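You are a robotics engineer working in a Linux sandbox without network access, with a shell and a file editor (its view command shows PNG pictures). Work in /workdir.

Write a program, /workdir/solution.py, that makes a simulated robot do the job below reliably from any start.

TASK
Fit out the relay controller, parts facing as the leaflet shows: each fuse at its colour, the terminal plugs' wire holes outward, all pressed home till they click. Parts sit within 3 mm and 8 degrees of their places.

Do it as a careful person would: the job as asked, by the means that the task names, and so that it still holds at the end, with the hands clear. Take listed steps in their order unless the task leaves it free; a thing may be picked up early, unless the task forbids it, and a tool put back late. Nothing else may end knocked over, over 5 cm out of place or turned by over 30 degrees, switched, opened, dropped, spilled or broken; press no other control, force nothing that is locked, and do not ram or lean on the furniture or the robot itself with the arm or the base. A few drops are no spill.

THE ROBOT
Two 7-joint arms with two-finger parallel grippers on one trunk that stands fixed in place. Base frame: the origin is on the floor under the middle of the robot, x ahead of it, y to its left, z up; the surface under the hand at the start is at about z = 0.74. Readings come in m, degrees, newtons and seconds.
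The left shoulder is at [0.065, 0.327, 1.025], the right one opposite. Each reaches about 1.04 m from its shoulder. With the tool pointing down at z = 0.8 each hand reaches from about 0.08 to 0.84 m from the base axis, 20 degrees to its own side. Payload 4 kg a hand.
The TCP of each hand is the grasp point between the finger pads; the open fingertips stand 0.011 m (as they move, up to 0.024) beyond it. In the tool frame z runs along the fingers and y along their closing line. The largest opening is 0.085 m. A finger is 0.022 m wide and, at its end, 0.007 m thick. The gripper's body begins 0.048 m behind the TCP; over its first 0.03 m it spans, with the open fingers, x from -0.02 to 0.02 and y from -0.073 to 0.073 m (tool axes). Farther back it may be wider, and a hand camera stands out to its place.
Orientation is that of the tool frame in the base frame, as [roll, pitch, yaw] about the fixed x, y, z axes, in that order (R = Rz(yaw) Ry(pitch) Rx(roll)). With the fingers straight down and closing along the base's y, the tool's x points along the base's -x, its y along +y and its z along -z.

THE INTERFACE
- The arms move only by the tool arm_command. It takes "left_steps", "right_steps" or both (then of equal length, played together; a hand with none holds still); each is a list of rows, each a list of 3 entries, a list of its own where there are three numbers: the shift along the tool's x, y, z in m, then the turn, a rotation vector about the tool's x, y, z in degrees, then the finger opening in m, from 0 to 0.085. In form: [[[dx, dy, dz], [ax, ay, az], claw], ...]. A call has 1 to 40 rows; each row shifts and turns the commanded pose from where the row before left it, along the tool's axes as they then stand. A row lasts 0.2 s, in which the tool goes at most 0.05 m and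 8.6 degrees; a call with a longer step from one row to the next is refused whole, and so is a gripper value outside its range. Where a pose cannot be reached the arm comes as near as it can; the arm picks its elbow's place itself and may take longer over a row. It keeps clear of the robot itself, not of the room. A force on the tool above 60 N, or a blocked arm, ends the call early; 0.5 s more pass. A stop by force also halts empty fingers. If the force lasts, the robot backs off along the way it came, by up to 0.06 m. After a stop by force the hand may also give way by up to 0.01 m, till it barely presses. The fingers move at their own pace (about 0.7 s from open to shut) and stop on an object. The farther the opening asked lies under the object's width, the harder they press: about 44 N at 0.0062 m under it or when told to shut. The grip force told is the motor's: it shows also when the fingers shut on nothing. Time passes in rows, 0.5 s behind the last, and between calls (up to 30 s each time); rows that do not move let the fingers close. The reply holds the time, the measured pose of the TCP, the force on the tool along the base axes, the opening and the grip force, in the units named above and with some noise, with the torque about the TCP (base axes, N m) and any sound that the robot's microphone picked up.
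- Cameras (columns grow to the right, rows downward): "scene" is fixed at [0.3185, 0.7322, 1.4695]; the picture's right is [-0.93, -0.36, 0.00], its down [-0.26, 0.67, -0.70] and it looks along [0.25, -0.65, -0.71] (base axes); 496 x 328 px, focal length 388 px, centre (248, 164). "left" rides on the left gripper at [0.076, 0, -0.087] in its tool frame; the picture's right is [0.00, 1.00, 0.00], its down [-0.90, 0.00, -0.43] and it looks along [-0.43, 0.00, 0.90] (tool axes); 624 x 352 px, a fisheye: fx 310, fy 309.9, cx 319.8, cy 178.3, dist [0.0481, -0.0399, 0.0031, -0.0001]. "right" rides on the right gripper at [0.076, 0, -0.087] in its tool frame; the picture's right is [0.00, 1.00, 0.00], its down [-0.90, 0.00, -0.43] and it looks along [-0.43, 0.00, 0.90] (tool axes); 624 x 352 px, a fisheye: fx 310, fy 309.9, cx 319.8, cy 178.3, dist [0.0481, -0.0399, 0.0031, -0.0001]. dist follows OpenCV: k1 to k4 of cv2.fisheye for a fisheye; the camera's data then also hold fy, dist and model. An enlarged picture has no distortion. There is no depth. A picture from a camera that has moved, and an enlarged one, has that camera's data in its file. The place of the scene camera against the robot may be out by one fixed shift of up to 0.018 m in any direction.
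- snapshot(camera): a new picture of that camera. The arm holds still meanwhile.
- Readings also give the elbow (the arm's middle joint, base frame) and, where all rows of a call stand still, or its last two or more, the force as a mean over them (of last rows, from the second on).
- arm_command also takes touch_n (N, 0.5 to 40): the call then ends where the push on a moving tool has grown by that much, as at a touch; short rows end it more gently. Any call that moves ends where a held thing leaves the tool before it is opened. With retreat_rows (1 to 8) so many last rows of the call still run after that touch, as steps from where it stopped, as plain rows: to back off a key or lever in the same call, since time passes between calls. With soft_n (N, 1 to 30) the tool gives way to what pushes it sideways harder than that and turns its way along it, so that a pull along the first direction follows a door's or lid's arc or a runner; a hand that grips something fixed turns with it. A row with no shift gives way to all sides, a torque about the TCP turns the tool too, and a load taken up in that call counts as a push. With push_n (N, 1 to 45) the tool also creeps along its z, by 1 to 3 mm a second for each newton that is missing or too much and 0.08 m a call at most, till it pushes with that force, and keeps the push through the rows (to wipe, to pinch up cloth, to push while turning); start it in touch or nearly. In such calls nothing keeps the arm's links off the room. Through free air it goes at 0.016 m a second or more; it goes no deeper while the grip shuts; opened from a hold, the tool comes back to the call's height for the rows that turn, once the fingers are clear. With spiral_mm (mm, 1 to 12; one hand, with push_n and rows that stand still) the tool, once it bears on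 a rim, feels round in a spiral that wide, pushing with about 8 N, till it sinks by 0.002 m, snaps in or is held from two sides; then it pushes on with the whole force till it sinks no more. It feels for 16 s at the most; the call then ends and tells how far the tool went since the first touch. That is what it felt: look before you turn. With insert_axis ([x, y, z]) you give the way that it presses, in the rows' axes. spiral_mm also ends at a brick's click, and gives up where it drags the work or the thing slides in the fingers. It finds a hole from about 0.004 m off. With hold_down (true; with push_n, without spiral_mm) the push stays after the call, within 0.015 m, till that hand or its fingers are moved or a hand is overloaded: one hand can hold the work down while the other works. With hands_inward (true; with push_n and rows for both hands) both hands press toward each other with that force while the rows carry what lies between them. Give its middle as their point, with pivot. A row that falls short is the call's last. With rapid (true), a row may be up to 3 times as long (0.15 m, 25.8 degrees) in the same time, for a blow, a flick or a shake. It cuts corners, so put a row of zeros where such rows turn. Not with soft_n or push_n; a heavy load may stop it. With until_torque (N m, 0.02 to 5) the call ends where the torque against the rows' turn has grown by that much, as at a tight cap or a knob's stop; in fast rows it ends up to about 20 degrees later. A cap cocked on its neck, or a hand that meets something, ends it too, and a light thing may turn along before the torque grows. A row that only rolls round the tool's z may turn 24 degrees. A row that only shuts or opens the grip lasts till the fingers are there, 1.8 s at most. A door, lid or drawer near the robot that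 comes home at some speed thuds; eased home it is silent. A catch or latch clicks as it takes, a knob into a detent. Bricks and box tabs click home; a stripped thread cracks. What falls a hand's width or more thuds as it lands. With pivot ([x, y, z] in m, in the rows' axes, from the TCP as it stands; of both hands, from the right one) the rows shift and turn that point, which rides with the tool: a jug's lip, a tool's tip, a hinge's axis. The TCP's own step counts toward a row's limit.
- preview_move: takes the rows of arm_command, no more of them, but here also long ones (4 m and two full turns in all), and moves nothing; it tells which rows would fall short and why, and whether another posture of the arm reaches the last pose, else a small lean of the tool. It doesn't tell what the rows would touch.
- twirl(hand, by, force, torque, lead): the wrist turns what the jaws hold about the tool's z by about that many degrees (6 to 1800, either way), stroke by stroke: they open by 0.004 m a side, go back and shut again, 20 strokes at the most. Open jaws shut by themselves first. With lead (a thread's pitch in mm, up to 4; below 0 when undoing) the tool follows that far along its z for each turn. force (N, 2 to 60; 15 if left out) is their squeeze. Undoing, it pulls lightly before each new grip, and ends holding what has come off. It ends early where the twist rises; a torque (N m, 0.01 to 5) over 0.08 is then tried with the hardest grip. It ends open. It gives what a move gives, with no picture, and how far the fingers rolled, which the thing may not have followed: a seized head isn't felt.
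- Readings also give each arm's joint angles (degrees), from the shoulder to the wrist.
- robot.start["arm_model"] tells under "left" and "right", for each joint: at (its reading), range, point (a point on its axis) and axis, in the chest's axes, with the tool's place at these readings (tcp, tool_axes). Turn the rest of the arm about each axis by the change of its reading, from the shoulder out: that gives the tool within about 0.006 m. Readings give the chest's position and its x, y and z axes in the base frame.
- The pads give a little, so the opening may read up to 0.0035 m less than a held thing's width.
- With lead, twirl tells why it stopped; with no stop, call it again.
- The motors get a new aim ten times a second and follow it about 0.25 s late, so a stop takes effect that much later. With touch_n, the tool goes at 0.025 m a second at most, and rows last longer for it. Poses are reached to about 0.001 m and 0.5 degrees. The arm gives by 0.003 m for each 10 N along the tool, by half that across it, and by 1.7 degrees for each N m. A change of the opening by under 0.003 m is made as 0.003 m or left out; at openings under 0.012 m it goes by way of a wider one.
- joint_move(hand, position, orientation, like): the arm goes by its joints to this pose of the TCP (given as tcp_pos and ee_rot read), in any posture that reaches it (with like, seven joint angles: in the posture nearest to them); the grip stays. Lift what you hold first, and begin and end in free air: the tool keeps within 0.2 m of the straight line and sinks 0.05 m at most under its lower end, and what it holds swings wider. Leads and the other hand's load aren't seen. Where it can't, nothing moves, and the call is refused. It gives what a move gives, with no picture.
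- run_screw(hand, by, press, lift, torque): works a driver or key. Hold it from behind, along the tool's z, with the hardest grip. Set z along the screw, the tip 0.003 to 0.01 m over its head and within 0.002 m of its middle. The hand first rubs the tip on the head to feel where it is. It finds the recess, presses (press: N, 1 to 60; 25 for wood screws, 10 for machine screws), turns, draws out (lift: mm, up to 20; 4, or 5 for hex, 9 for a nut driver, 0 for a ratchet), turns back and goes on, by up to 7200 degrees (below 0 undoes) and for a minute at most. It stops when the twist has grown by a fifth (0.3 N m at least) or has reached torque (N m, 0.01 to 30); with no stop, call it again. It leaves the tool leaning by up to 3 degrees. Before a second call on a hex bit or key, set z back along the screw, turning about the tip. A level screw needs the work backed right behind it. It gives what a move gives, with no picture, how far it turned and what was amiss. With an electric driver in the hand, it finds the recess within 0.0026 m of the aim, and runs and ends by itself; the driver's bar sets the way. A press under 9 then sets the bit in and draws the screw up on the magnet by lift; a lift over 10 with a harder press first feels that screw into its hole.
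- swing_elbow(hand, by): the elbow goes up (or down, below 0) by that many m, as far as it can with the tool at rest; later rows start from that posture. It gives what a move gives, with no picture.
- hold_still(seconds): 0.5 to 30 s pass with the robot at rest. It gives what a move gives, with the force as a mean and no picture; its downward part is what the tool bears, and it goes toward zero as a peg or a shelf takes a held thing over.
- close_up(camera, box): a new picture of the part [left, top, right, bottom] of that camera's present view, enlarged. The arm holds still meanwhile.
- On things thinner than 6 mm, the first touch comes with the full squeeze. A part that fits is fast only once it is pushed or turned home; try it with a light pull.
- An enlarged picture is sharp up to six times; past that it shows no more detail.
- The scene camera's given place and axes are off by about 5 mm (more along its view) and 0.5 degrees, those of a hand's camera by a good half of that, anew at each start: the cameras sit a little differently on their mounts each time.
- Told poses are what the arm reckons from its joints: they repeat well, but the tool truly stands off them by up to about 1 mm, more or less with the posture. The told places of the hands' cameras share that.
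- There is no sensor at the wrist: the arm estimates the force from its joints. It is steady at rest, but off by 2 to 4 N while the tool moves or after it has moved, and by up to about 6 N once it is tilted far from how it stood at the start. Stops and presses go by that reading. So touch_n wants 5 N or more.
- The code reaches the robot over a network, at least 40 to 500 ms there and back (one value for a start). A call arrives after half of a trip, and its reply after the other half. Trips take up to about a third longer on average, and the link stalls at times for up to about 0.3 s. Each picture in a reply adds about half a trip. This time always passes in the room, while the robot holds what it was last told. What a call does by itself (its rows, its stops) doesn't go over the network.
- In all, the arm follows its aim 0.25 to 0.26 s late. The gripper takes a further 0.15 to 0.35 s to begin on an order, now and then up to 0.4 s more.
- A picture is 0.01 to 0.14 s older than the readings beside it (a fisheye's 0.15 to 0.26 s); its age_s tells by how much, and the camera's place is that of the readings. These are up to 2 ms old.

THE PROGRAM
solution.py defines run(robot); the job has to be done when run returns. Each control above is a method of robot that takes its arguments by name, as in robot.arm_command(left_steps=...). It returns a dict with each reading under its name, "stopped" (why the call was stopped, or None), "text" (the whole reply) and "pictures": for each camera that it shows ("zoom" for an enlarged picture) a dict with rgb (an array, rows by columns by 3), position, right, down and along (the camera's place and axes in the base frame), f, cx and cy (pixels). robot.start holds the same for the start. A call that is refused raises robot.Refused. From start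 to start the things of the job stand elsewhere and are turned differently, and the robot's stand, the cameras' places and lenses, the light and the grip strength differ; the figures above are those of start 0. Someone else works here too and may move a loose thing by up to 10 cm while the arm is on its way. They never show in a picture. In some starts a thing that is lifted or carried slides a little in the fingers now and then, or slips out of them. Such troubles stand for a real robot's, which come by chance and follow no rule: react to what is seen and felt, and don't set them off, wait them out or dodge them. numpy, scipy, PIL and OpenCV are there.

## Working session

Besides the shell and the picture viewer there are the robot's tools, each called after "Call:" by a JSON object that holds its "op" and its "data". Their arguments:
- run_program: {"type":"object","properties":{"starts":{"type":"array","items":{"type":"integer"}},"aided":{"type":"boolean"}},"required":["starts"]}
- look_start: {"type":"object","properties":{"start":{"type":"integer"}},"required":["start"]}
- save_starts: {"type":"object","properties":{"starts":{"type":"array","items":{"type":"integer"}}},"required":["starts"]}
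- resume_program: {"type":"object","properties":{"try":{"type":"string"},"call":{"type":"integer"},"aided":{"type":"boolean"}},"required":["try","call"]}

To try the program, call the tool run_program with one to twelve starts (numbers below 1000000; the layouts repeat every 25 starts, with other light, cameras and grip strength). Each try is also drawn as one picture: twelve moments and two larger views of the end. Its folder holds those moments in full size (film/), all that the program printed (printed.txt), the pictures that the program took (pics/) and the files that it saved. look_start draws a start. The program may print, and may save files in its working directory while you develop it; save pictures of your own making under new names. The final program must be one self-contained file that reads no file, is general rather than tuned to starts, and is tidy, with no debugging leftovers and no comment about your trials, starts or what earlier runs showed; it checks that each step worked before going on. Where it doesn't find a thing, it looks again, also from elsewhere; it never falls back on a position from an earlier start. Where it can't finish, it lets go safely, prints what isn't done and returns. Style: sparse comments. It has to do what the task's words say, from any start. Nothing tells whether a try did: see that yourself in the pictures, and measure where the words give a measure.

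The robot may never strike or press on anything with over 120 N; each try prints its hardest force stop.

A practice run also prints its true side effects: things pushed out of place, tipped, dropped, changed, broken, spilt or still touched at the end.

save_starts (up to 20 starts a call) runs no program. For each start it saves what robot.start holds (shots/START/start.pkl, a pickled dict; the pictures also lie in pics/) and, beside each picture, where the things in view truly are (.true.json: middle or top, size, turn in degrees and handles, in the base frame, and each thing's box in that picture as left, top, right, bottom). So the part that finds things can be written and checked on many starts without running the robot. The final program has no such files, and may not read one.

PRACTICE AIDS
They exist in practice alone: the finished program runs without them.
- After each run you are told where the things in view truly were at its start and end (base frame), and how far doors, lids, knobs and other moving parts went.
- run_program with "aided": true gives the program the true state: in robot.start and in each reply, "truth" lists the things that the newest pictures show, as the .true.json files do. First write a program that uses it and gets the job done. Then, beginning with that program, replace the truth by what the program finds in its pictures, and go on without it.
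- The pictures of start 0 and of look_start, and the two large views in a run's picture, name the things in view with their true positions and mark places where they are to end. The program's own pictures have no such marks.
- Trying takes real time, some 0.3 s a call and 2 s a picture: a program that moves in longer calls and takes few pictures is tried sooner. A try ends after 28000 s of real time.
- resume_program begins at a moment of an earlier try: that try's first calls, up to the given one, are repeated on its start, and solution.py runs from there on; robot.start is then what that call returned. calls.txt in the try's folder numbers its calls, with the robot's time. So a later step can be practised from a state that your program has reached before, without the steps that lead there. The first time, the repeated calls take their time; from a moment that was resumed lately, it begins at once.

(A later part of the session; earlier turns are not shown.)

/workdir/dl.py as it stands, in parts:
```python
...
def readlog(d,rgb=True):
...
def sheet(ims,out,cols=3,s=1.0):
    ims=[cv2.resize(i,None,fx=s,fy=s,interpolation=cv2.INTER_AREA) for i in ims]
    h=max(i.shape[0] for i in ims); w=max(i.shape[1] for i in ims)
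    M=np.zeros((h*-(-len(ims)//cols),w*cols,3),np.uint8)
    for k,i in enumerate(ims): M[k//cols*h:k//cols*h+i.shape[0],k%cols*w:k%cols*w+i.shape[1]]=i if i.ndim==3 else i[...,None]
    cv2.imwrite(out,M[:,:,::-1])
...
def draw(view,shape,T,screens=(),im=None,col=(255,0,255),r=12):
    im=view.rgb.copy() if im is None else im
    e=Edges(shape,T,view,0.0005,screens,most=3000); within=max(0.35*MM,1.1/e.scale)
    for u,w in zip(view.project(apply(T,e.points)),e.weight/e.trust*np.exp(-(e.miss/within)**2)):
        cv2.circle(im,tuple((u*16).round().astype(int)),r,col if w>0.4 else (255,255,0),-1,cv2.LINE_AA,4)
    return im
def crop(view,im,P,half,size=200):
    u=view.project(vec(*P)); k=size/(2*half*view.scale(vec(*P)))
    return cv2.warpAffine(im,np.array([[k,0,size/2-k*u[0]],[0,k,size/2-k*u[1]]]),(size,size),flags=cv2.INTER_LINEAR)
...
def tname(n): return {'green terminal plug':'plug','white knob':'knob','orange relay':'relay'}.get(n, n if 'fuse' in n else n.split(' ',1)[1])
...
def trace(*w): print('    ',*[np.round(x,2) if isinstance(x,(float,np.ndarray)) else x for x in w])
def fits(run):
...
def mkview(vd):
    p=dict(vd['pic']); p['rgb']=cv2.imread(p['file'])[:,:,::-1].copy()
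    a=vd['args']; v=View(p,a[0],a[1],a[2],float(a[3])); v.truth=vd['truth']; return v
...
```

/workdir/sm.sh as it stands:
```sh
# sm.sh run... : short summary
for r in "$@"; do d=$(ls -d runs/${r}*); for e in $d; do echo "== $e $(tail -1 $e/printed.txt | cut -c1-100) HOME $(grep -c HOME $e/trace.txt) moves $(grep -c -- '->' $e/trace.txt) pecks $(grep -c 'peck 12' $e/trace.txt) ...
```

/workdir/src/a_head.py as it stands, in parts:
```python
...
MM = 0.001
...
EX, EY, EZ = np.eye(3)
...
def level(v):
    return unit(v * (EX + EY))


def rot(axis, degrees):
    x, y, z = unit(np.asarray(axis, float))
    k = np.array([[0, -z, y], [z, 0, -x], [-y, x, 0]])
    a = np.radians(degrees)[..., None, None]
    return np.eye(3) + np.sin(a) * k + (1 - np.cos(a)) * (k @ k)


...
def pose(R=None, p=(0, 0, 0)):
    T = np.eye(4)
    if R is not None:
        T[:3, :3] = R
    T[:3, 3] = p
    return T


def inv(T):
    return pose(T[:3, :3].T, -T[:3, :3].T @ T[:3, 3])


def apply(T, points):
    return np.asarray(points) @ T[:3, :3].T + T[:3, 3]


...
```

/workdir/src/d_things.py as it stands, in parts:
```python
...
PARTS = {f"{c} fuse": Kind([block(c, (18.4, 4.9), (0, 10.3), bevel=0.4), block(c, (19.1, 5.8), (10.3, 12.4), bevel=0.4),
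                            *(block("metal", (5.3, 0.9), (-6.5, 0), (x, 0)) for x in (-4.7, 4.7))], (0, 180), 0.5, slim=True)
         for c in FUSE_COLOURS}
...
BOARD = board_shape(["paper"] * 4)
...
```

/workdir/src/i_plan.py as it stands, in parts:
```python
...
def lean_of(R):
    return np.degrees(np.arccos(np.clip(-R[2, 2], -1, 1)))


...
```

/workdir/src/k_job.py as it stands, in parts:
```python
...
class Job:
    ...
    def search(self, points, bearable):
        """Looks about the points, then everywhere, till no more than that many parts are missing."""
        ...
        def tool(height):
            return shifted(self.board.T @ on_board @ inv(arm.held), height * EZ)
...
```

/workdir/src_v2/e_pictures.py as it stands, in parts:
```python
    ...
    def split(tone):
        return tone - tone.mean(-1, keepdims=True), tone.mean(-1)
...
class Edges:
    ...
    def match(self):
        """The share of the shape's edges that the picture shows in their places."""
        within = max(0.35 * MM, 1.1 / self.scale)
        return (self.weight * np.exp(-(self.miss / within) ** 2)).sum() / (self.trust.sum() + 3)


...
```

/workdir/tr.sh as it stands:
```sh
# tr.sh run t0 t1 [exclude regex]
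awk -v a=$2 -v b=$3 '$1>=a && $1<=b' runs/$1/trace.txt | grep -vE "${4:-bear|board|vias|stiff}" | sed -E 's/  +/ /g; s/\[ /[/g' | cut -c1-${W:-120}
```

```bash
cd /workdir && bash sm.sh 041
```

```text
== runs/041_start0 All parts are fitted. HOME 16 moves 26 pecks 22 end 1514.6 
  96.6 red fuse -> shove left [  3.11 -11.59   0.  ] 0.49
 119.1  shoved [  0.5  -12.22   0.69] [  0. -12.   0.] [ 0.   0.  -0.9]
 125.8 red fuse -> shove left [  3.11 -11.59   0.  ] 2.01
 157.7  shoved [  0.11 -35.75   0.57] [  0. -36.   0.] [ 0.4  2.2 -2.5]
 290.3 REFUSED joint_move it found no way there; nothing moved
 504.9 TROUBLE Trouble out of reach
 663.9 REFUSED joint_move it found no way there; nothing moved
 667.7 REFUSED joint_move it found no way there; nothing moved
 670.1 REFUSED joint_move it found no way there; nothing moved
 672.5 REFUSED joint_move it found no way there; nothing moved
 675.0 REFUSED joint_move it found no way there; nothing moved
 676.8 REFUSED joint_move it found no way there; nothing moved
 680.1 REFUSED joint_move it found no way there; nothing moved
 682.6 REFUSED joint_move it found no way there; nothing moved
 684.5 REFUSED joint_move it found no way there; nothing moved
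 701.4 REFUSED joint_move it found no way there; nothing moved
 701.4 REFUSED joint_move it found no way there; nothing moved
 703.1 REFUSED joint_move it found no way there; nothing moved
 703.1 TROUBLE Refusal joint_move was refused: it found no way there; nothing moved
 810.6 TROUBLE Trouble the fingers did not close on the plug
 835.8 gone plug [0.4  0.2  0.75] -0.9209357
 929.1 REFUSED joint_move it found no way there; nothing moved
1353.6 REFUSED joint_move it found no way there; nothing moved
1410.8 REFUSED joint_move it found no way there; nothing moved
1481.9 REFUSED joint_move it found no way there; nothing moved
== runs/041_start1 All parts are fitted. HOME 16 moves 31 pecks 43 end 2089.2 
 195.7 REFUSED joint_move it found no way there; nothing moved
 217.9 TROUBLE Slipped the part left the fingers
 226.1 blue fuse -> shove right [-0. 36.  0.] -3.99
 273.9  shoved [-0.68 36.08  0.44] [-0. 36.  0.] [-0.2 -0.5 -1.9]
 281.5 blue fuse -> shove right [ 3.11 11.59  0.  ] -3.99
 315.0  shoved [ 3.28 11.59  0.19] [ 3.11 11.59  0.  ] [ 0.  -0.3 -1.6]
 411.5 REFUSED joint_move it found no way there; nothing moved
 411.5 REFUSED joint_move it found no way there; nothing moved
 413.6 REFUSED joint_move it found no way there; nothing moved
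 525.2 TROUBLE Trouble the part does not enter its socket
 552.6 gone blue fuse [ 0.4  -0.04  0.75] -0.6877548
 582.6 REFUSED joint_move it found no way there; nothing moved
 586.5 REFUSED joint_move it found no way there; nothing moved
 748.9 TROUBLE Slipped the part left the fingers
 766.9 REFUSED joint_move it found no way there; nothing moved
 850.5 green fuse -> shove left [  6.   -10.39   0.  ] -3.74
 876.6  shoved [  3.04 -11.26   0.04] [  3.11 -11.59   0.  ] [ 1.5 -1.5  0.3]
 884.1 green fuse -> shove left [ -3.11 -11.59   0.  ] -3.99
 906.2  shoved [-1.000e-02 -1.204e+01  3.700e-01] [ -0. -12.   0.] [ 0.1 -1.  -1.1]
 913.8 green fuse -> shove left [-18.  -0.   0.] 2.01
 924.4  other plan (0.02292136112249163, 120.27917777471491)
1013.6  other plan (0.020611842820674495, 44.759441771535116)
1632.5 TROUBLE Trouble something lies in the way
1661.3 REFUSED joint_move it found no way there; nothing moved
1666.2 REFUSED joint_move it found no way there; nothing moved
1669.3 REFUSED joint_move it found no way there; nothing moved
1682.7 REFUSED joint_move it found no way there; nothing moved
1690.8 REFUSED joint_move it found no way there; nothing moved
1695.7 REFUSED joint_move it found no way there; nothing moved
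1718.4 REFUSED joint_move it found no way there; nothing moved
1722.0 REFUSED joint_move it found no way there; nothing moved
1724.6 REFUSED joint_move it found no way there; nothing moved
1731.8 REFUSED joint_move it found no way there; nothing moved
1736.7 REFUSED joint_move it found no way there; nothing moved
1739.8 REFUSED joint_move it found no way there; nothing moved
1739.8 TROUBLE Refusal joint_move was refused: it found no way there; nothing moved
1842.9 REFUSED joint_move it found no way there; nothing moved
== runs/041_start3 All parts are fitted. HOME 16 moves 25 pecks 22 end 1463.4 
 190.3  started 3.15 1.37
 247.7 REFUSED joint_move it found no way there; nothing moved
 280.6 green fuse -> shove left [  0. -12.   0.] -2.46
 305.4  shoved [ -3.18 -11.36   0.37] [ -3.11 -11.59   0.  ] [0.4 0.3 0.4]
 311.8 green fuse -> shove left [  6.   -10.39   0.  ] 2.01
 333.9  shoved [ -0.03 -12.4    0.22] [  0. -12.   0.] [-0.4  1.5  0.5]
 391.1 REFUSED joint_move it found no way there; nothing moved
 391.1 REFUSED joint_move it found no way there; nothing moved
 392.7 REFUSED joint_move it found no way there; nothing moved
 396.7 REFUSED joint_move it found no way there; nothing moved
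 399.9 REFUSED joint_move it found no way there; nothing moved
 399.9 REFUSED joint_move it found no way there; nothing moved
 408.2 REFUSED joint_move it found no way there; nothing moved
 408.2 REFUSED joint_move it found no way there; nothing moved
 408.2 REFUSED joint_move it found no way there; nothing moved
 410.6 REFUSED joint_move it found no way there; nothing moved
 410.6 REFUSED joint_move it found no way there; nothing moved
 412.3 REFUSED joint_move it found no way there; nothing moved
 412.3 TROUBLE Refusal joint_move was refused: it found no way there; nothing moved
 463.1 REFUSED joint_move it found no way there; nothing moved
 899.0 TROUBLE Trouble the fingers did not close on the control module
 911.5 gone control module [ 0.66 -0.45  0.75] -0.9396784
1135.0  started 3.09 1.65
== runs/041_start6 All parts are fitted. HOME 16 moves 31 pecks 18 end 1611.6 
 148.6  shoved [ 7.81 -8.53  0.51] [ 8.49 -8.49  0.  ] [ 0.3 -0.3  0. ]
 154.7 blue fuse -> shove left [ -6.   -10.39   0.  ] -3.99
 176.7  shoved [ -6.46 -10.4   -0.12] [ -6.   -10.39   0.  ] [ 0.3 -1.1 -0.2]
 267.8  started 3.4 1.34
 733.0 TROUBLE Trouble the fingers met something on the way
 755.1 TROUBLE Trouble the fingers met something on the way
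1510.3 REFUSED joint_move it found no way there; nothing moved
1513.6 REFUSED joint_move it found no way there; nothing moved
1515.7 REFUSED joint_move it found no way there; nothing moved
1518.0 REFUSED joint_move it found no way there; nothing moved
1520.1 REFUSED joint_move it found no way there; nothing moved
1521.6 REFUSED joint_move it found no way there; nothing moved
1527.6 REFUSED joint_move it found no way there; nothing moved
1531.3 REFUSED joint_move it found no way there; nothing moved
1533.7 REFUSED joint_move it found no way there; nothing moved
1544.5 REFUSED joint_move it found no way there; nothing moved
1546.2 REFUSED joint_move it found no way there; nothing moved
1547.5 REFUSED joint_move it found no way there; nothing moved
1547.5 TROUBLE Refusal joint_move was refused: it found no way there; nothing moved
```

```bash
cd /workdir && bash tr.sh 041_start1 395 560 "bear|vias|REFUSED" ; echo; bash tr.sh 041_start1 1570 1760 "bear|REFUSED|board"; echo; bash tr.sh 041_start6 700 790
```

```text
 395.1 locate 1.72 2.89 0.61 err [-2. 1.7 0.6] tilt 88/87 yaw 91/90.0
 399.4 locate 1.71 0.26 0.31 err [-1.8 1.6 0.6] tilt 88/87 yaw 91/90.0
 408.0 gripped 19.0 of 19.1 [-0.15 0.45 0.49] [2.7 0.2 1.2] 24.8
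 432.1 (stiff fit 0.71 0.53 0.01 )
 432.1 held 1.08 [0.58 -0.14 2.62] -0.01 err [-0.3 1.4 0.5] tilt 0/0 yaw 90/90.0
 432.1 board 0.61 [-2.04 3.05 0.04] 752.66 -89.93
 436.3 (stiff fit 1.25 0.13 0.01 )
 436.3 held 1.28 [-0.58 0.01 0.53] 0.0 err [-1.7 1.5 0.6] tilt 0/0 yaw 90/90.0
 436.3 board 0.62 [-0.03 -0.01 0.08] 752.75 -89.96
 443.8 peck 12 [0.1 -0.68 -0.05] 0.0
 450.1 peck 12 [-0.7 0.22 -0.05] -0.1
 456.2 peck 12 [-1.3 0.52 -0.05] -0.2
 462.5 peck 12 [-2.3 -0.87 -0.15] -0.1
 468.9 peck 12 [1.6 -0.08 -0.15] 0.0
 475.2 peck 12 [-2.3 0.23 -0.05] -0.1
 481.4 peck 12 [0.4 0.82 -0.45] 0.0
 487.5 peck 12 [-3.3 -1.07 -0.15] -0.1
 493.8 peck 12 [-0.4 -0.98 -0.15] 0.0
 500.1 peck 12 [-3.9 0.03 -0.25] 0.0
 506.5 peck 12 [3.1 0.22 -0.15] 0.0
 512.8 peck 12 [1.7 -0.38 0.05] -0.1
 519.1 peck 12 [-2.3 0.93 -0.15] -0.1
 525.2 peck 12 [-0.7 -0.88 -0.35] 0.0
 525.2 TROUBLE Trouble the part does not enter its socket
 535.0 down [-0.32 -0.29 -0. ]
 552.6 gone blue fuse [0.4 -0.04 0.75] -0.6877548
 552.6 found blue fuse [0.4 -0.04 0.74] err [0.2 -1.7 0.6] tilt 88/87 yaw -90/90.0
 552.6 search []
 552.6 blue fuse -> seat left [0.4 -0.04 0.74] tilt 88 lean 68>20 w 19 cost 6.2 

1573.2 peck 12 [0.05 -1. -10.1 ] 0.1
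1574.7 heard snap
1574.7 peck 16 [0.15 -0.8 -11.1 ] 1.1
1576.0 PUSHED 1 1.2
1580.9 shown 0.049254812 0.56 0.91 err [0.2 -1.6 -0.5] tilt 0/0 yaw 0/165.0
1580.9 HOME knob
1580.9 relay -> table 90 right [0.66 0.04 0.75] tilt 90 lean 10>10 w 27 cost 6.6 
1593.2 locate 1.45 1.95 0.35 err [-1. -1.9 -0.5] tilt 90/90 yaw -106/20.0
1599.8 locate 1.33 0.2 0.12 err [-0.9 -1.8 -0.5] tilt 90/90 yaw -81/20.0
1611.9 gripped 26.9 of 27.0 [-0.54 -0.4 -0.75] [-0.1 0.8 -0.6] 25.3
1625.0 (stiff fit 0.56 0.09 0.0 )
1625.0 held 0.74 [3.96 0.06 1.77] -13.31 err [-3.7 2. 9.3] tilt 103/88 yaw -32/-33.0
1632.5 down [-0.04 0.12 12.06]
1632.5 TROUBLE Trouble something lies in the way
1642.1 down [-0.23 0.33 12.03]
1651.9 search []
1651.9 relay -> seat right [0.4 -0.04 0.75] tilt 90 lean 70>20 w 27 cost 3.3 
1651.9 vias 1
1669.3 vias 2
1695.7 vias 4
1724.6 vias 1
1739.8 TROUBLE Refusal joint_move was refused: it found no way there; nothing moved
1754.7 search []
1754.7 relay -> seat right [0.4 -0.04 0.75] tilt 90 lean 40>50 w 27 cost 4.1 

 702.3 down [-0.27 -0.46 -1.42]
 706.3 plug -> seat right [0.42 -0.14 0.75] tilt 90 lean 70>20 w 21 cost 3.9 
 722.7 locate 1.51 0.27 1.17 err [-0.9 0.7 0.2] tilt 90/90 yaw 29/30.0
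 722.7 stripes 0.0 0.88
 725.9 locate 1.57 0.24 0.85 err [-1. 1. 0.2] tilt 90/90 yaw 30/30.0
 725.9 stripes 0.01 0.81
 733.0 short [0.89 -1.37 1.64]
 733.0 TROUBLE Trouble the fingers met something on the way
 740.2 search []
 740.2 plug -> seat right [0.42 -0.14 0.75] tilt 90 lean 70>20 w 21 cost 6.9 
 744.7 locate 1.55 0.53 0.72 err [-1.5 0.7 0.2] tilt 90/90 yaw 29/30.0
 744.7 stripes 0.02 0.88
 747.9 locate 1.54 0.5 0.97 err [-1.1 1.1 0.2] tilt 90/90 yaw 30/30.0
 747.9 stripes 0.01 0.81
 755.1 short [0.91 -1.11 1.64]
 755.1 TROUBLE Trouble the fingers met something on the way
 762.2 search []
 762.2 plug -> table 0 right [0.42 -0.14 0.75] tilt 90 lean 40>50 w 21 cost 7.7 
 774.1 locate 1.39 1.54 0.28 err [-2.3 0.1 0.2] tilt 90/90 yaw 30/30.0
 774.1 stripes 0.03 0.71
 777.3 locate 1.34 0.89 0.07 err [-2.1 0.9 0.2] tilt 90/90 yaw 30/30.0
 777.3 stripes 0.01 0.53
 785.1 gripped 20.7 of 21.1 [0.31 -0.23 -0.02] [-0.1 -1.7 4.3] 29.3
```

```bash
cd /workdir && cat dl.py | head -70; bash tr.sh 041_start1 555 640 "bear|vias|REFUSED"
```

```text
import glob,pickle,sys,json,time,os
def source(*names):
    for f in names: exec(compile(open(f'/workdir/src/{f}.py').read(),f,'exec'),globals())
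source(*sorted(os.path.basename(f)[:-3] for f in glob.glob('/workdir/src/*.py')))
np.set_printoptions(precision=2,suppress=True,linewidth=170)
def readlog(d,rgb=True):
    f=open(d+'/log.pkl','rb'); L=[]
    while True:
        try: L.append(pickle.load(f))
        except EOFError: break
    files=[x for x in sorted(glob.glob(d+'/pics/*.png'),key=lambda x:int(os.path.basename(x).split('_')[0])) if not os.path.basename(x).startswith('000')]
    k=0
    for i,(name,kw,o) in enumerate(L):
        if not isinstance(o,dict): continue
        for c,p in o['pictures'].items():
            if i==0: p['file']=f'{d}/pics/000_{c}.png'
            else: p['file']=files[k] if k<len(files) else None; k+=1
            if rgb and p['file'] and os.path.exists(p['file']): p['rgb']=cv2.imread(p['file'])[:,:,::-1].copy()
    return L
def tcp(o,h): return pose(Rotation.from_euler('xyz',o[h+'_ee_rot'],degrees=True).as_matrix(),o[h+'_tcp_pos'])
def survey(s):
    L=readlog(glob.glob(f'/workdir/runs/01[12]_start{s}')[0]); own={'left':[],'right':[]}; tiles=[]; snaps=[]; last=None
    for name,kw,o in L:
        if not isinstance(o,dict): print('refused',s,name,o); continue
        if 'left_tcp_pos' in o: last=o
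        if name in('close_up','snapshot'):
            p=list(o['pictures'].values())[0]; h=kw['camera']; p.update(hand=h,tool=tcp(last,h),w=last[h+'_gripper_width'])
            (snaps if name=='snapshot' else own[h] if kw['box'][1]==130 else tiles).append(p)
    truth=json.load(open(f'/workdir/shots/{s%25}/pics/000_scene.true.json'))['things']
    return dict(own=own,tiles=tiles,snaps=snaps,truth=truth,start=L[0][2])
def sheet(ims,out,cols=3,s=1.0):
    ims=[cv2.resize(i,None,fx=s,fy=s,interpolation=cv2.INTER_AREA) for i in ims]
    h=max(i.shape[0] for i in ims); w=max(i.shape[1] for i in ims)
    M=np.zeros((h*-(-len(ims)//cols),w*cols,3),np.uint8)
    for k,i in enumerate(ims): M[k//cols*h:k//cols*h+i.shape[0],k%cols*w:k%cols*w+i.shape[1]]=i if i.ndim==3 else i[...,None]
    cv2.imwrite(out,M[:,:,::-1])
def label(im,t,at=(4,16),col=(255,255,0),s=0.55):
    im=np.ascontiguousarray(im); cv2.putText(im,str(t),(int(at[0]),int(at[1])),0,s,col,1,cv2.LINE_AA); return im
def views(s,D=None):
    D=D or survey(s); C=pickle.load(open('/workdir/calib.pkl','rb')); V=[]
    for p in D['tiles']:
        v=View(p,*C[s,p['hand']],p['tool'],p['w']); v.hand=p['hand']; V.append(v)
    return V,D
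def draw(view,shape,T,screens=(),im=None,col=(255,0,255),r=12):
    im=view.rgb.copy() if im is None else im
    e=Edges(shape,T,view,0.0005,screens,most=3000); within=max(0.35*MM,1.1/e.scale)
    for u,w in zip(view.project(apply(T,e.points)),e.weight/e.trust*np.exp(-(e.miss/within)**2)):
        cv2.circle(im,tuple((u*16).round().astype(int)),r,col if w>0.4 else (255,255,0),-1,cv2.LINE_AA,4)
    return im
def crop(view,im,P,half,size=200):
    u=view.project(vec(*P)); k=size/(2*half*view.scale(vec(*P)))
    return cv2.warpAffine(im,np.array([[k,0,size/2-k*u[0]],[0,k,size/2-k*u[1]]]),(size,size),flags=cv2.INTER_LINEAR)
def furn(s):
    F={**pickle.load(open('/workdir/furn_a.pkl','rb')),**pickle.load(open('/workdir/furn_b.pkl','rb'))}
    B,Lf,R=F[s]
    return [(B,BOARD),*((T,RACKS[k]) for T,k in R),(Lf@pose(p=-9*MM*EY)@LEAFLET_SLOPE,LEAFLET)]
def tname(n): return {'green terminal plug':'plug','white knob':'knob','orange relay':'relay'}.get(n, n if 'fuse' in n else n.split(' ',1)[1])
WANT=[n for n in PARTS for _ in range(4 if n in('plug','relay') else 1)]
def trace(*w): print('    ',*[np.round(x,2) if isinstance(x,(float,np.ndarray)) else x for x in w])
def fits(run):
    d=glob.glob('/workdir/runs/'+run)[0]; f=open(d+'/fits.pkl','rb'); F=[]
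    files=[x for x in sorted(glob.glob(d+'/pics/*.png'),key=lambda x:int(os.path.basename(x).split('_')[0])) if not os.path.basename(x).startswith('000')]
    while True:
        try: F.append(pickle.load(f))
        except EOFError: return F
        F[-1]['run']=os.path.basename(d)
        for v in F[-1].get('views') or [F[-1]['view']]:
            if 'file' not in v['pic']: v['pic']['file']=files[v['pic']['k']]
def mkview(vd):
    p=dict(vd['pic']); p['rgb']=cv2.imread(p['file'])[:,:,::-1].copy()
 566.0 locate 1.56 3.53 0.41 err [-1.6 1.4 0.6] tilt 88/87 yaw -90/90.0
 570.2 locate 1.56 0.29 0.36 err [-1.3 1.5 0.6] tilt 87/87 yaw -90/90.0
 579.1 gripped 19.0 of 19.1 [0.17 -0.2 -0.25] [0.6 0.3 1.8] 24.8
 604.9 (stiff fit 0.78 0.31 0.01 )
 604.9 held 1.22 [0.41 -0.05 1.37] 0.01 err [-1. 1.5 1.2] tilt 0/1 yaw -90/90.0
 604.9 board 0.56 [-0.4 0.06 -0.06] 752.69 -89.97
 609.2 (stiff fit 1.29 0.06 0.01 )
 609.2 held 1.29 [-0.43 -0.02 0.46] 0.0 err [-1.6 1.1 0.3] tilt 0/1 yaw -90/90.0
 609.2 board 0.55 [0.03 -0.15 0.02] 752.71 -90.01
 616.8 peck 12 [0.53 0.47 -0.29] 0.0
 623.1 peck 12 [-0.97 -0.83 0.01] 0.0
 629.4 peck 12 [-0.87 0.87 -0.49] 0.2
 635.8 peck 12 [-1.67 0.07 -0.19] 0.0
```

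```bash
cd /workdir && W=100 bash tr.sh 041_start1 635 700 "bear|vias|REFUSED|stiff"; cat > t31.py <<'E'
exec(open('/workdir/dl.py').read())
# fuse insert errors: estimated relative position vs truth
import re
for run in sys.argv[1:]:
  for d in sorted(glob.glob(f'/workdir/runs/{run}*')):
    lines=open(d+'/trace.txt').read().splitlines(); cur=None; out=[]
    for l in lines:
        m=re.match(r'\s*([\d.]+) (.*) -> seat (\w+).*lean (\d+)>(\d+) w (\d+)',l)
        if m: cur=dict(t=m[1],n=m[2],arm=m[3],lean=m[5],w=m[6],p=[],held=None); out.append(cur)
        if cur is None: continue
        m=re.search(r'peck 12 \[(.*?)\]',l)
        if m: cur['p'].append(np.array(m[1].split(),float))
        if 'PUSHED' in l: cur.setdefault('res',l.split()[2])
    for c in out:
        if c['p'] and (len(c['p'])>1 or 'fuse' in c['n']): print(os.path.basename(d),c['t'],c['n'],c['arm'],'lean',c['lean'],'w',c['w'],'pecks',len(c['p']),'last',c['p'][-1],c.get('res'))
E
python3 t31.py 041 032
```

```text
 635.8 peck 12 [-1.67 0.07 -0.19] 0.0
 642.0 peck 12 [1.33 -1.43 -0.29] 0.0
 648.2 peck 12 [1.03 -0.13 -0.19] 0.0
 654.5 peck 12 [-0.37 -0.93 -0.09] 0.1
 660.8 peck 12 [-2.27 -0.03 -0.29] 0.0
 667.4 peck 12 [-0.27 0.97 -0.79] 0.0
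 673.6 peck 12 [2.83 -0.73 -0.29] 0.0
 679.9 peck 12 [-3.07 -0.23 -0.29] 0.0
 686.2 peck 12 [2.43 0.47 -0.59] 0.0
 692.5 peck 12 [0.63 -0.83 -0.39] 0.3
 698.7 peck 12 [-1.07 1.27 -1.89] 0.8
041_start0 205.5 red fuse left lean 20 w 19 pecks 1 last [ 0.35 -1.15 -2.3 ] 1
041_start0 266.5 blue fuse right lean 30 w 19 pecks 1 last [-1.28  0.17 -2.14] 1
041_start0 380.1 yellow fuse left lean 20 w 19 pecks 2 last [ 0.38 -1.56 -1.98] 1
041_start0 454.4 green fuse left lean 0 w 6 pecks 1 last [ 0.07  0.11 -1.17] 1
041_start0 1002.6 display module left lean 0 w 30 pecks 5 last [-1.23 -0.49 -2.98] 1
041_start0 1387.5 relay right lean 30 w 27 pecks 2 last [-1.67  0.87 -3.57] 1
041_start1 77.2 red fuse right lean 30 w 19 pecks 1 last [-0.66 -0.14 -1.78] 1
041_start1 382.0 blue fuse left lean 20 w 19 pecks 14 last [-0.7  -0.88 -0.35] None
041_start1 552.6 blue fuse left lean 20 w 19 pecks 14 last [-1.07  1.27 -1.89] 1
041_start1 766.9 yellow fuse right lean 20 w 19 pecks 1 last [ 0.12 -0.46 -1.88] 1
041_start1 1013.6 green fuse right lean 30 w 19 pecks 1 last [-0.97 -0.06 -2.05] 1
041_start3 96.0 red fuse left lean 0 w 6 pecks 1 last [-0.29 -0.14 -1.26] 1
041_start3 136.9 blue fuse left lean 40 w 19 pecks 1 last [-0.79 -0.36 -3.33] 0
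041_start3 219.5 yellow fuse left lean 40 w 19 pecks 1 last [-1.25 -0.21 -2.25] 1
041_start3 437.8 green fuse right lean 50 w 19 pecks 2 last [-0.02  0.82 -2.54] 1
041_start3 768.0 plug right lean 30 w 21 pecks 3 last [ 1.88  0.06 -3.67] 1
041_start3 1000.4 knob right lean 10 w 19 pecks 4 last [ 1.55 -1.08 -9.14] 1
041_start6 47.5 red fuse right lean 10 w 6 pecks 1 last [-0.52 -0.   -1.22] 1
041_start6 217.6 blue fuse left lean 20 w 19 pecks 1 last [ 0.33  0.2  -2.44] 0
041_start6 346.9 yellow fuse right lean 20 w 19 pecks 1 last [ 0.23 -0.15 -2.35] 1
041_start6 472.0 green fuse right lean 20 w 19 pecks 1 last [ 0.4  -0.43 -2.2 ] 1
041_start6 1114.5 knob right lean 10 w 19 pecks 2 last [-0.74 -0.89 -4.47] 1
041_start6 1267.0 relay right lean 0 w 27 pecks 2 last [ 0.05 -0.91 -3.52] 1
032_start2 48.9 red fuse right lean 0 w 6 pecks 1 last [ 0.27 -0.01 -1.43] 1
032_start2 198.6 blue fuse right lean 20 w 19 pecks 1 last [-0.17  0.03 -1.33] 1
032_start2 299.4 yellow fuse right lean 20 w 19 pecks 1 last [ 0.04  0.18 -1.71] 1
032_start2 358.1 green fuse right lean 10 w 6 pecks 1 last [ 0.01 -0.34 -2.18] 1
032_start7 53.5 red fuse right lean 50 w 19 pecks 4 last [ 1.23 -0.61  0.23] 1
032_start7 158.0 blue fuse left lean 50 w 19 pecks 8 last [ 0.99  1.21 -2.07] 1
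032_start7 451.4 yellow fuse right lean 20 w 19 pecks 1 last [ 0.76 -0.46 -1.98] 1
032_start7 504.4 green fuse right lean 20 w 6 pecks 1 last [ 0.19  0.36 -2.  ] 1
032_start7 1122.6 knob right lean 0 w 19 pecks 14 last [ 1.99  1.08 -9.83] 1
032_start7 1466.7 relay right lean 0 w 27 pecks 8 last [ 2.07  0.17 -4.2 ] 1
```

```bash
cd /workdir && cat > t32.py <<'E'
exec(open('/workdir/dl.py').read())
import re
for run in sys.argv[1:]:
  for d in sorted(glob.glob(f'/workdir/runs/{run}*')):
    F=fits(os.path.basename(d)); L=readlog(d,False)
    end={}
    for n,k,o in L:
        if isinstance(o,dict):
            for t in o.get('truth') or []: end[t['name']]=t
    if d.endswith('t1'): print(sorted(end)); print({k:v for k,v in end[[n for n in end if 'board' in n or 'controller' in n][0]].items()})
    break
E
python3 t32.py 041_start1 | cut -c1-900
```

```text
['blue display module', 'blue fuse', 'green fuse', 'green terminal plug', 'orange relay', 'purple control module', 'red fuse', 'red radio module', 'white knob', 'yellow fuse']Traceback (most recent call last):
  File "/workdir/t32.py", line 10, in <module>
    if d.endswith('t1'): print(sorted(end)); print({k:v for k,v in end[[n for n in end if 'board' in n or 'controller' in n][0]].items()})
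                                                                       ~~~~~~~~~~~~~~~~~~~~~~~~~~~~~~~~~~~~~~~~~~~~~~~~~~~~~^^^
IndexError: list index out of range
```

```bash
cd /workdir && cat > t32.py <<'E'
exec(open('/workdir/dl.py').read())
import re
for run in sys.argv[1:]:
  for d in sorted(glob.glob(f'/workdir/runs/{run}*')):
    F=fits(os.path.basename(d)); lines=open(d+'/trace.txt').read().splitlines()
    P=[(float(l.split()[0]),np.array(re.search(r'\[(.*?)\]',l)[1].split(),float)) for l in lines if 'peck 12' in l]
    H=[f for f in F if f['what']=='held']
    for f,g,h in zip(H,H[1:],H[2:]+[dict(t=1e9)]):
        if not(g['t']-f['t']<8 and f['name']==g['name']): continue
        pk=[p for t,p in P if g['t']<t<h['t']]
        if not pk: continue
        v=mkview(g['view']); k=PARTS[g['name']]; T=v.tool@g['new']; c=apply(T,k.shape.middle)
        tr=[t for t in g['view']['truth'] if tname(t['name'])==g['name']]
        if not tr: continue
        t=min(tr,key=lambda t:np.linalg.norm(t['centre']-c)); pe=(c-t['centre'])/MM
        nxt=[x for x in F if x['t']>g['t']]
        B=dict(g['things'])['board']; Bt=pose(rot(EZ,-90),np.r_[np.round(B[:2,3],2),0.7526]); q=apply(inv(B),c); q[2]=0.01
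        be=(apply(B,q)-apply(Bt,q))/MM
        a=level(v.tool[:3,1]); ax=np.array([np.cross(a,EZ),a,EZ])
        print(os.path.basename(d)[4:],int(g['t']),g['name'][:10].ljust(10),f"lean {lean_of(v.tool):2.0f}",'part',np.round(ax@pe,1),'board',np.round(ax@be,1),'need',np.round((ax@(pe-be))[:2],1),'n',len(pk),np.round(pk[-1][:2],1))
E
python3 t32.py 041 032 | grep -E "fuse|n [3-9]|n 1[0-9]" | cut -c1-150
```

```text
start0 242 red fuse   lean 20 part [ 2.2  1.7 -1. ] board [ 0.4  1.6 -0. ] need [1.8 0.1] n 1 [ 0.4 -1.2]
start0 306 blue fuse  lean 30 part [2.  0.2 0.6] board [1.4 0.2 0.1] need [0.6 0. ] n 1 [-1.3  0.2]
start0 487 green fuse lean  0 part [-1.5  0.4  0.1] board [-0.8  0.5 -0.1] need [-0.8 -0.1] n 1 [0.1 0.1]
start0 640 plug       lean 30 part [ 1.1  1.6 -0.8] board [ 0.4  1.9 -0.1] need [ 0.8 -0.3] n 1 [ 0.1 -1.5]
start0 1041 display mo lean  0 part [ 1.6  0.8 -0.1] board [ 1.4  0.5 -0.1] need [0.2 0.3] n 5 [-1.2 -0.5]
start0 1370 relay      lean 50 part [-1.3 -0.3 -0.9] board [-0.8 -0.8  0. ] need [-0.5  0.5] n 1 [1.2 0.4]
start0 1425 relay      lean 30 part [ 1.2 -0.3  0.2] board [ 1.9 -0.4  0.1] need [-0.7  0.1] n 2 [-1.7  0.9]
start0 1498 relay      lean 30 part [ 1.8  1.3 -0.2] board [ 1.6  0.9 -0.1] need [0.2 0.3] n 1 [-1.  -0.6]
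start1 142 red fuse   lean 30 part [-0.3 -0.3 -0.2] board [ 0.8 -0.1 -0. ] need [-1.1 -0.1] n 1 [-0.7 -0.1]
start1 436 blue fuse  lean 20 part [ 1.7 -1.5  0.6] board [ 1.  -1.8  0.1] need [0.7 0.3] n 14 [-0.7 -0.9]
start1 609 blue fuse  lean 20 part [ 1.6 -1.1  0.3] board [ 1.4 -1.9  0.1] need [0.2 0.8] n 14 [-1.1  1.3]
start1 1046 green fuse lean 30 part [ 0.1 -0.8 -0.3] board [ 0.8 -0.1  0. ] need [-0.8 -0.7] n 1 [-1.  -0.1]
start1 1798 relay      lean 50 part [ 0.4 -0.1  0.4] board [ 0.6  0.6 -0. ] need [-0.2 -0.7] n 1 [ 0.2 -0.7]
start1 1865 relay      lean 30 part [0.  0.1 0.2] board [0.3 1.  0.1] need [-0.2 -1. ] n 1 [-0.2 -0.2]
start1 1929 relay      lean 50 part [-0.1 -0.3 -0.9] board [ 0.8  0.6 -0.1] need [-0.9 -0.9] n 1 [ 0.  -0.8]
start3 123 red fuse   lean  0 part [-0.   0.4  0.6] board [ 0.5  0.8 -0.1] need [-0.5 -0.4] n 1 [-0.3 -0.1]
start3 179 blue fuse  lean 40 part [ 1.1  0.4 -0.1] board [0.6 0.4 0. ] need [ 0.6 -0. ] n 1 [-0.8 -0.4]
start3 264 yellow fus lean 40 part [0.3 0.2 0. ] board [0.7 0.5 0. ] need [-0.4 -0.3] n 1 [-1.2 -0.2]
start3 479 green fuse lean 50 part [-2.1  0.3 -0. ] board [-2.4 -0.4  0. ] need [0.3 0.7] n 2 [-0.   0.8]
start3 806 plug       lean 30 part [ 1.  -0.4 -1.4] board [-0.8  0.3 -0.1] need [ 1.8 -0.7] n 3 [1.9 0.1]
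start3 1029 knob       lean 20 part [-0.9  0.3 -0.2] board [-1.4  0.4 -0.1] need [ 0.5 -0.1] n 4 [ 1.6 -1.1]
start3 1120 relay      lean 30 part [ 1.6 -0.2 -0.1] board [ 0.8 -0.4 -0.1] need [0.8 0.2] n 1 [-0.1  0.1]
start3 1226 relay      lean 30 part [ 2.3  0.  -0.8] board [ 0.2  0.2 -0.1] need [ 2.1 -0.2] n 1 [0.5 0.5]
start6 104 red fuse   lean 10 part [-0.5  1.  -0.1] board [-0.2  1.4 -0. ] need [-0.3 -0.3] n 1 [-0.5 -0. ]
start6 255 blue fuse  lean 20 part [ 1.  -0.3 -0.7] board [ 0.3 -0.4  0. ] need [0.7 0.1] n 1 [0.3 0.2]
start6 505 green fuse lean 20 part [ 1.6 -0.9 -0.9] board [ 0.2  0.1 -0.1] need [ 1.4 -1. ] n 1 [ 0.4 -0.4]
start6 1143 knob       lean 10 part [0.8 0.8 0. ] board [ 0.1  1.8 -0.1] need [ 0.8 -1. ] n 2 [-0.7 -0.9]
start6 1200 relay      lean 10 part [-2.   0.3  0.6] board [-1.5  0.8  0. ] need [-0.5 -0.5] n 1 [ 0.9 -0.3]
start6 1594 relay      lean 50 part [0.2 0.2 0.6] board [ 0.2 -0.4 -0. ] need [0.  0.6] n 1 [0.7 0.2]
start2 107 red fuse   lean  0 part [ 0.2  0.4 -0.5] board [ 0.3  0.3 -0.1] need [-0.1  0.2] n 1 [ 0.3 -0. ]
start2 236 blue fuse  lean 20 part [ 1.6 -0.   0.1] board [1.6 0.6 0. ] need [ 0.  -0.6] n 1 [-0.2  0. ]
start2 390 green fuse lean 10 part [ 1.1  0.4 -0.3] board [ 0.5  0.1 -0.1] need [0.6 0.3] n 1 [ 0.  -0.3]
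start2 489 plug       lean 30 part [ 2.8  0.9 -0.3] board [1.7 0.3 0. ] need [1.1 0.6] n 1 [ 0.4 -0.1]
start2 961 relay      lean 40 part [-0.2  0.4  0.4] board [-0.1  0.  -0. ] need [-0.1  0.4] n 1 [-0.5 -0.6]
start2 1029 relay      lean 30 part [1.7 0.2 0.2] board [ 1.1 -0.1 -0. ] need [0.6 0.3] n 1 [-0.5 -0.4]
start2 1081 relay      lean 40 part [1.2 0.3 0. ] board [ 1.4 -0.2 -0. ] need [-0.2  0.5] n 1 [-0.9 -0.2]
start2 1156 relay      lean 30 part [ 0.5  0.  -0.6] board [-0.1 -0.1 -0. ] need [0.7 0.1] n 1 [ 0.6 -0.7]
start7 116 red fuse   lean 50 part [-1.   0.4  2.1] board [-1.9  0.6  0.1] need [ 0.9 -0.2] n 4 [ 1.2 -0.6]
start7 197 blue fuse  lean 50 part [ 0.5 -1.4 -0.5] board [ 0.7 -1.3 -0.1] need [-0.2 -0.1] n 8 [1.  1.2]
start7 539 green fuse lean 20 part [-0.3 -0.6  0.2] board [-0.3 -0.8 -0. ] need [-0.   0.2] n 1 [0.2 0.4]
start7 1012 display mo lean 10 part [-0.   0.  -0.9] board [-0.5  0.3 -0. ] need [ 0.4 -0.2] n 1 [ 0.8 -0.6]
start7 1166 knob       lean  0 part [ 0.3 -0.2 -1. ] board [-1.1 -1.2 -0. ] need [1.4 1. ] n 14 [2.  1.1]
start7 1340 relay      lean 10 part [ 0.9 -2.  -1. ] board [ 0.2 -1.1 -0. ] need [ 0.7 -0.9] n 1 [ 0.1 -0.1]
start7 1390 relay      lean 10 part [ 0.9 -1.8 -0.8] board [ 0.7 -1.1 -0.1] need [ 0.3 -0.7] n 1 [ 0.2 -0.1]
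start7 1503 relay      lean  0 part [-0.4 -0.3 -1.9] board [-1.5 -0.9 -0.1] need [1.1 0.6] n 8 [2.1 0.2]
```

```bash
cd /workdir && cat > t33.py <<'E'
exec(open('/workdir/dl.py').read())
ims=[]
for a in sys.argv[1:]:
    run,t=a.split(':'); F=fits(run); f=min([f for f in F if f['what'] in('held','locate','shown')],key=lambda f:abs(f['t']-float(t)))
    v=mkview(f.get('view') or f['views'][0]); k=PARTS[f['name']]; T=v.tool@f['new'] if f['what']=='held' else f['new']
    im=draw(v,k.shape,T); B=dict(f['things'])['board']; im=draw(v,BOARD,B,im=im,col=(0,255,255))
    ims+=[crop(v,v.rgb,apply(T,k.shape.middle)-0.01*EZ,0.035,500),crop(v,im,apply(T,k.shape.middle)-0.01*EZ,0.035,500)]
sheet(ims,'v/a.png',2 if len(ims)<5 else 4,1 if len(ims)<5 else 0.7)
E
python3 t33.py 041_start1:436.3 041_start1:609.2
```

```text
(no output)
```

View /workdir/v/a.png

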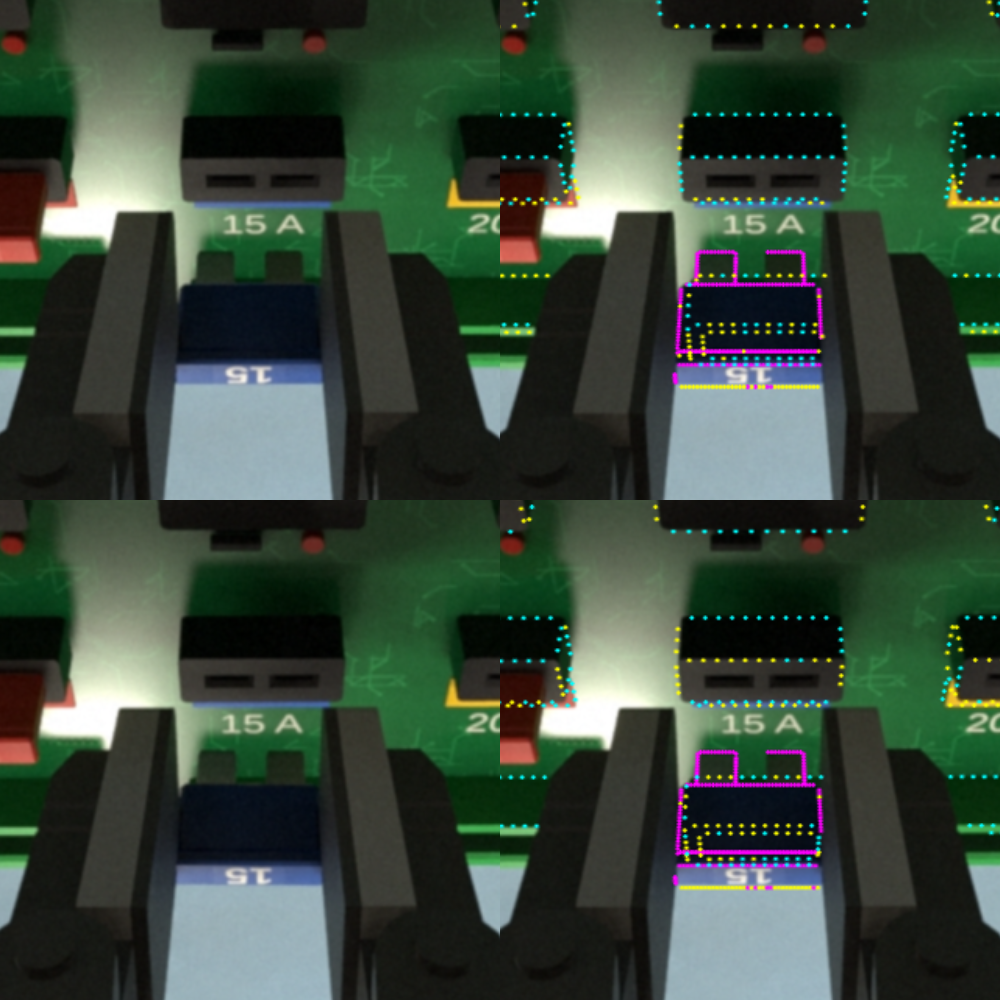

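```bash
cd /workdir && python3 - <<'E'
exec(open('/workdir/dl.py').read())
L=readlog('runs/041_start1',False); s='left'
for name,k,o in L:
    if isinstance(o,dict) and 'time' in o and s+'_tcp_pos' in o:
        t=o['time']
        if 604<t<624 or 690<t<712:
            tr=[x for x in o.get('truth') or [] if x['name']=='blue fuse']
            print(t,name[:8],np.round(np.array(o[s+'_tcp_pos'])*1000,1),o[s+'_ee_rot'],o[s+'_force'],o[s+'_gripper_width'],np.round(o[s+'_joint angles']),[np.round(np.array(x['centre'])*1000,1) for x in tr])
E
W=130 bash tr.sh 041_start1 698 715 "vias"
```

```text
604.9 hold_sti [565.6 -11.1 863.9] [179.8, 20.2, 0.0] [2.1, -0.4, 1.0] 0.019 [ 27.  68.  -9.  29.  -2. 101. -32.] [array([549., -11., 842.])]
607.8 arm_comm [565.1 -11.2 802.8] [179.8, 20.2, 0.0] [2.9, 0.5, -0.9] 0.019 [ 27.  70.  -9.  34.  -2.  94. -31.] [array([549., -11., 781.])]
609.2 hold_sti [565.1 -11.4 803.4] [179.8, 20.2, 0.0] [2.9, 0.1, -0.8] 0.019 [ 27.  70.  -9.  34.  -2.  94. -31.] [array([549., -11., 782.])]
611.7 arm_comm [565.8 -11.4 795.3] [179.8, 20.2, 0.0] [1.9, 0.3, 0.1] 0.019 [ 27.  71.  -9.  34.  -2.  93. -31.] [array([549., -12., 774.])]
613.9 arm_comm [565.6 -12.1 791.8] [179.8, 20.2, 0.0] [2.1, -1.0, 2.5] 0.019 [ 27.  71.  -9.  34.  -2.  92. -31.] [array([550., -12., 770.])]
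615.4 arm_comm [565.5 -11.8 791.8] [179.6, 20.1, 0.0] [2.5, -1.7, 6.6] 0.019 [ 27.  71.  -9.  34.  -2.  92. -31.] [array([550., -12., 770.])]
616.8 arm_comm [565.4 -11.8 791.8] [179.6, 19.9, 0.0] [3.5, -3.7, 11.5] 0.019 [ 27.  71.  -9.  35.  -2.  92. -31.] [array([550., -12., 770.])]
618.1 arm_comm [567.4  -9.9 793.7] [-179.9, 20.1, 0.1] [2.1, -0.7, -1.0] 0.019 [ 27.  71.  -8.  33.  -2.  93. -31.] [array([551., -10., 772.])]
620.2 arm_comm [567.  -10.8 792.1] [-179.9, 20.1, 0.1] [2.3, -1.1, -0.4] 0.019 [ 27.  71.  -8.  33.  -2.  93. -31.] [array([551., -11., 771.])]
621.7 arm_comm [566.9 -10.6 792.1] [180.0, 20.1, 0.1] [2.6, -1.7, 3.8] 0.019 [ 27.  71.  -8.  34.  -2.  93. -31.] [array([551., -11., 771.])]
623.1 arm_comm [566.9 -10.5 792.1] [179.9, 20.0, 0.1] [3.0, -2.1, 9.1] 0.019 [ 27.  71.  -8.  34.  -2.  92. -31.] [array([551., -11., 771.])]
691.1 arm_comm [565.8 -11.2 792. ] [179.7, 19.9, 0.2] [3.9, -0.8, 4.0] 0.019 [ 27.  71.  -8.  35.  -3.  92. -31.] [array([549., -11., 771.])]
692.5 arm_comm [565.3 -10.5 791.7] [179.6, 19.9, 0.2] [4.4, -0.9, 9.6] 0.019 [ 27.  70.  -8.  36.  -3.  91. -30.] [array([549., -11., 771.])]
693.8 arm_comm [566.9 -11.6 793.4] [-179.8, 20.5, -0.1] [1.3, -2.0, -0.4] 0.019 [ 27.  72.  -8.  32.  -3.  94. -30.] [array([550., -11., 772.])]
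695.7 arm_comm [567.6 -12.7 791.4] [-179.9, 20.4, -0.1] [0.6, -1.3, 1.8] 0.019 [ 27.  72.  -8.  32.  -3.  94. -30.] [array([551., -12., 770.])]
697.2 arm_comm [567.4 -12.5 791. ] [179.7, 20.0, -0.2] [1.3, -2.0, 4.7] 0.019 [ 27.  71.  -8.  34.  -3.  92. -30.] [array([550., -12., 770.])]
698.7 arm_comm [567.  -12.6 790.2] [179.7, 19.9, -0.1] [3.7, -3.0, 8.9] 0.019 [ 27.  71.  -8.  34.  -3.  92. -30.] [array([550., -13., 769.])]
700.2 arm_comm [567.1 -12.8 788.9] [179.6, 19.8, -0.2] [2.9, -3.7, 11.1] 0.019 [ 27.  71.  -8.  34.  -3.  92. -30.] [array([550., -13., 768.])]
701.5 arm_comm [567.1 -12.7 788.6] [179.5, 19.8, -0.2] [2.5, -3.2, 13.3] 0.019 [ 27.  71.  -8.  34.  -3.  92. -30.] [array([550., -13., 767.])]
703.0 arm_comm [567.  -12.5 785.1] [179.6, 19.8, -0.2] [2.9, -4.3, 11.5] 0.019 [ 27.  71.  -8.  34.  -3.  91. -30.] [array([550., -13., 764.])]
704.2 arm_comm [566.9 -12.6 785.2] [179.6, 19.4, -0.1] [0.7, -2.5, 1.0] 0.019 [ 27.  71.  -8.  36.  -3.  90. -30.] [array([550., -13., 764.])]
706.2 arm_comm [566.9 -12.  784.9] [179.6, 19.5, -0.1] [2.0, -1.0, -0.5] 0.0252 [ 27.  71.  -8.  35.  -3.  90. -30.] [array([550., -13., 764.])]
708.3 arm_comm [580.3 -10.9 851.6] [179.6, 19.3, 0.0] [1.5, -0.8, 0.2] 0.0252 [ 27.  70.  -8.  24.  -3. 102. -31.] [array([550., -13., 764.])]
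709.6 hold_sti [580.3 -10.8 851.7] [179.6, 19.4, -0.1] [1.6, -0.9, 0.4] 0.0252 [ 27.  70.  -8.  24.  -3. 102. -31.] [array([550., -13., 764.])]
711.4 arm_comm [579.6 -10.2 864.3] [179.5, 19.2, -0.1] [2.8, -0.9, -0.7] 0.0252 [ 27.  70.  -8.  24.  -3. 103. -31.] [array([550., -13., 764.])]
 698.7 bear 12 [-0.6 0.1 -0.8] [3.7 -3. 8.9]
 698.7 peck 12 [-1.07 1.27 -1.89] 0.8
 700.2 bear 16 [-0.5 -0.1 -2.1] [2.9 -3.7 11.1]
 700.2 peck 16 [-1.17 1.47 -3.19] 2.1
 701.5 bear 17 [-0.5 0. -2.4] [2.5 -3.2 13.3]
 703.0 heard snap
 703.0 bear 21 [-0.6 0.2 -5.9] [2.9 -4.3 11.5]
 704.2 PUSHED 1 5.8
 709.6 shown 0.16471666 0.42 0.85 err [-1.5 1.5 0.2] tilt 0/1 yaw -90/90.0
 709.6 HOME blue fuse
 711.4 yellow fuse -> table 87 left [0.61 0.12 0.74] tilt 88 lean 2>3 w 25 cost 21.5 rough
```

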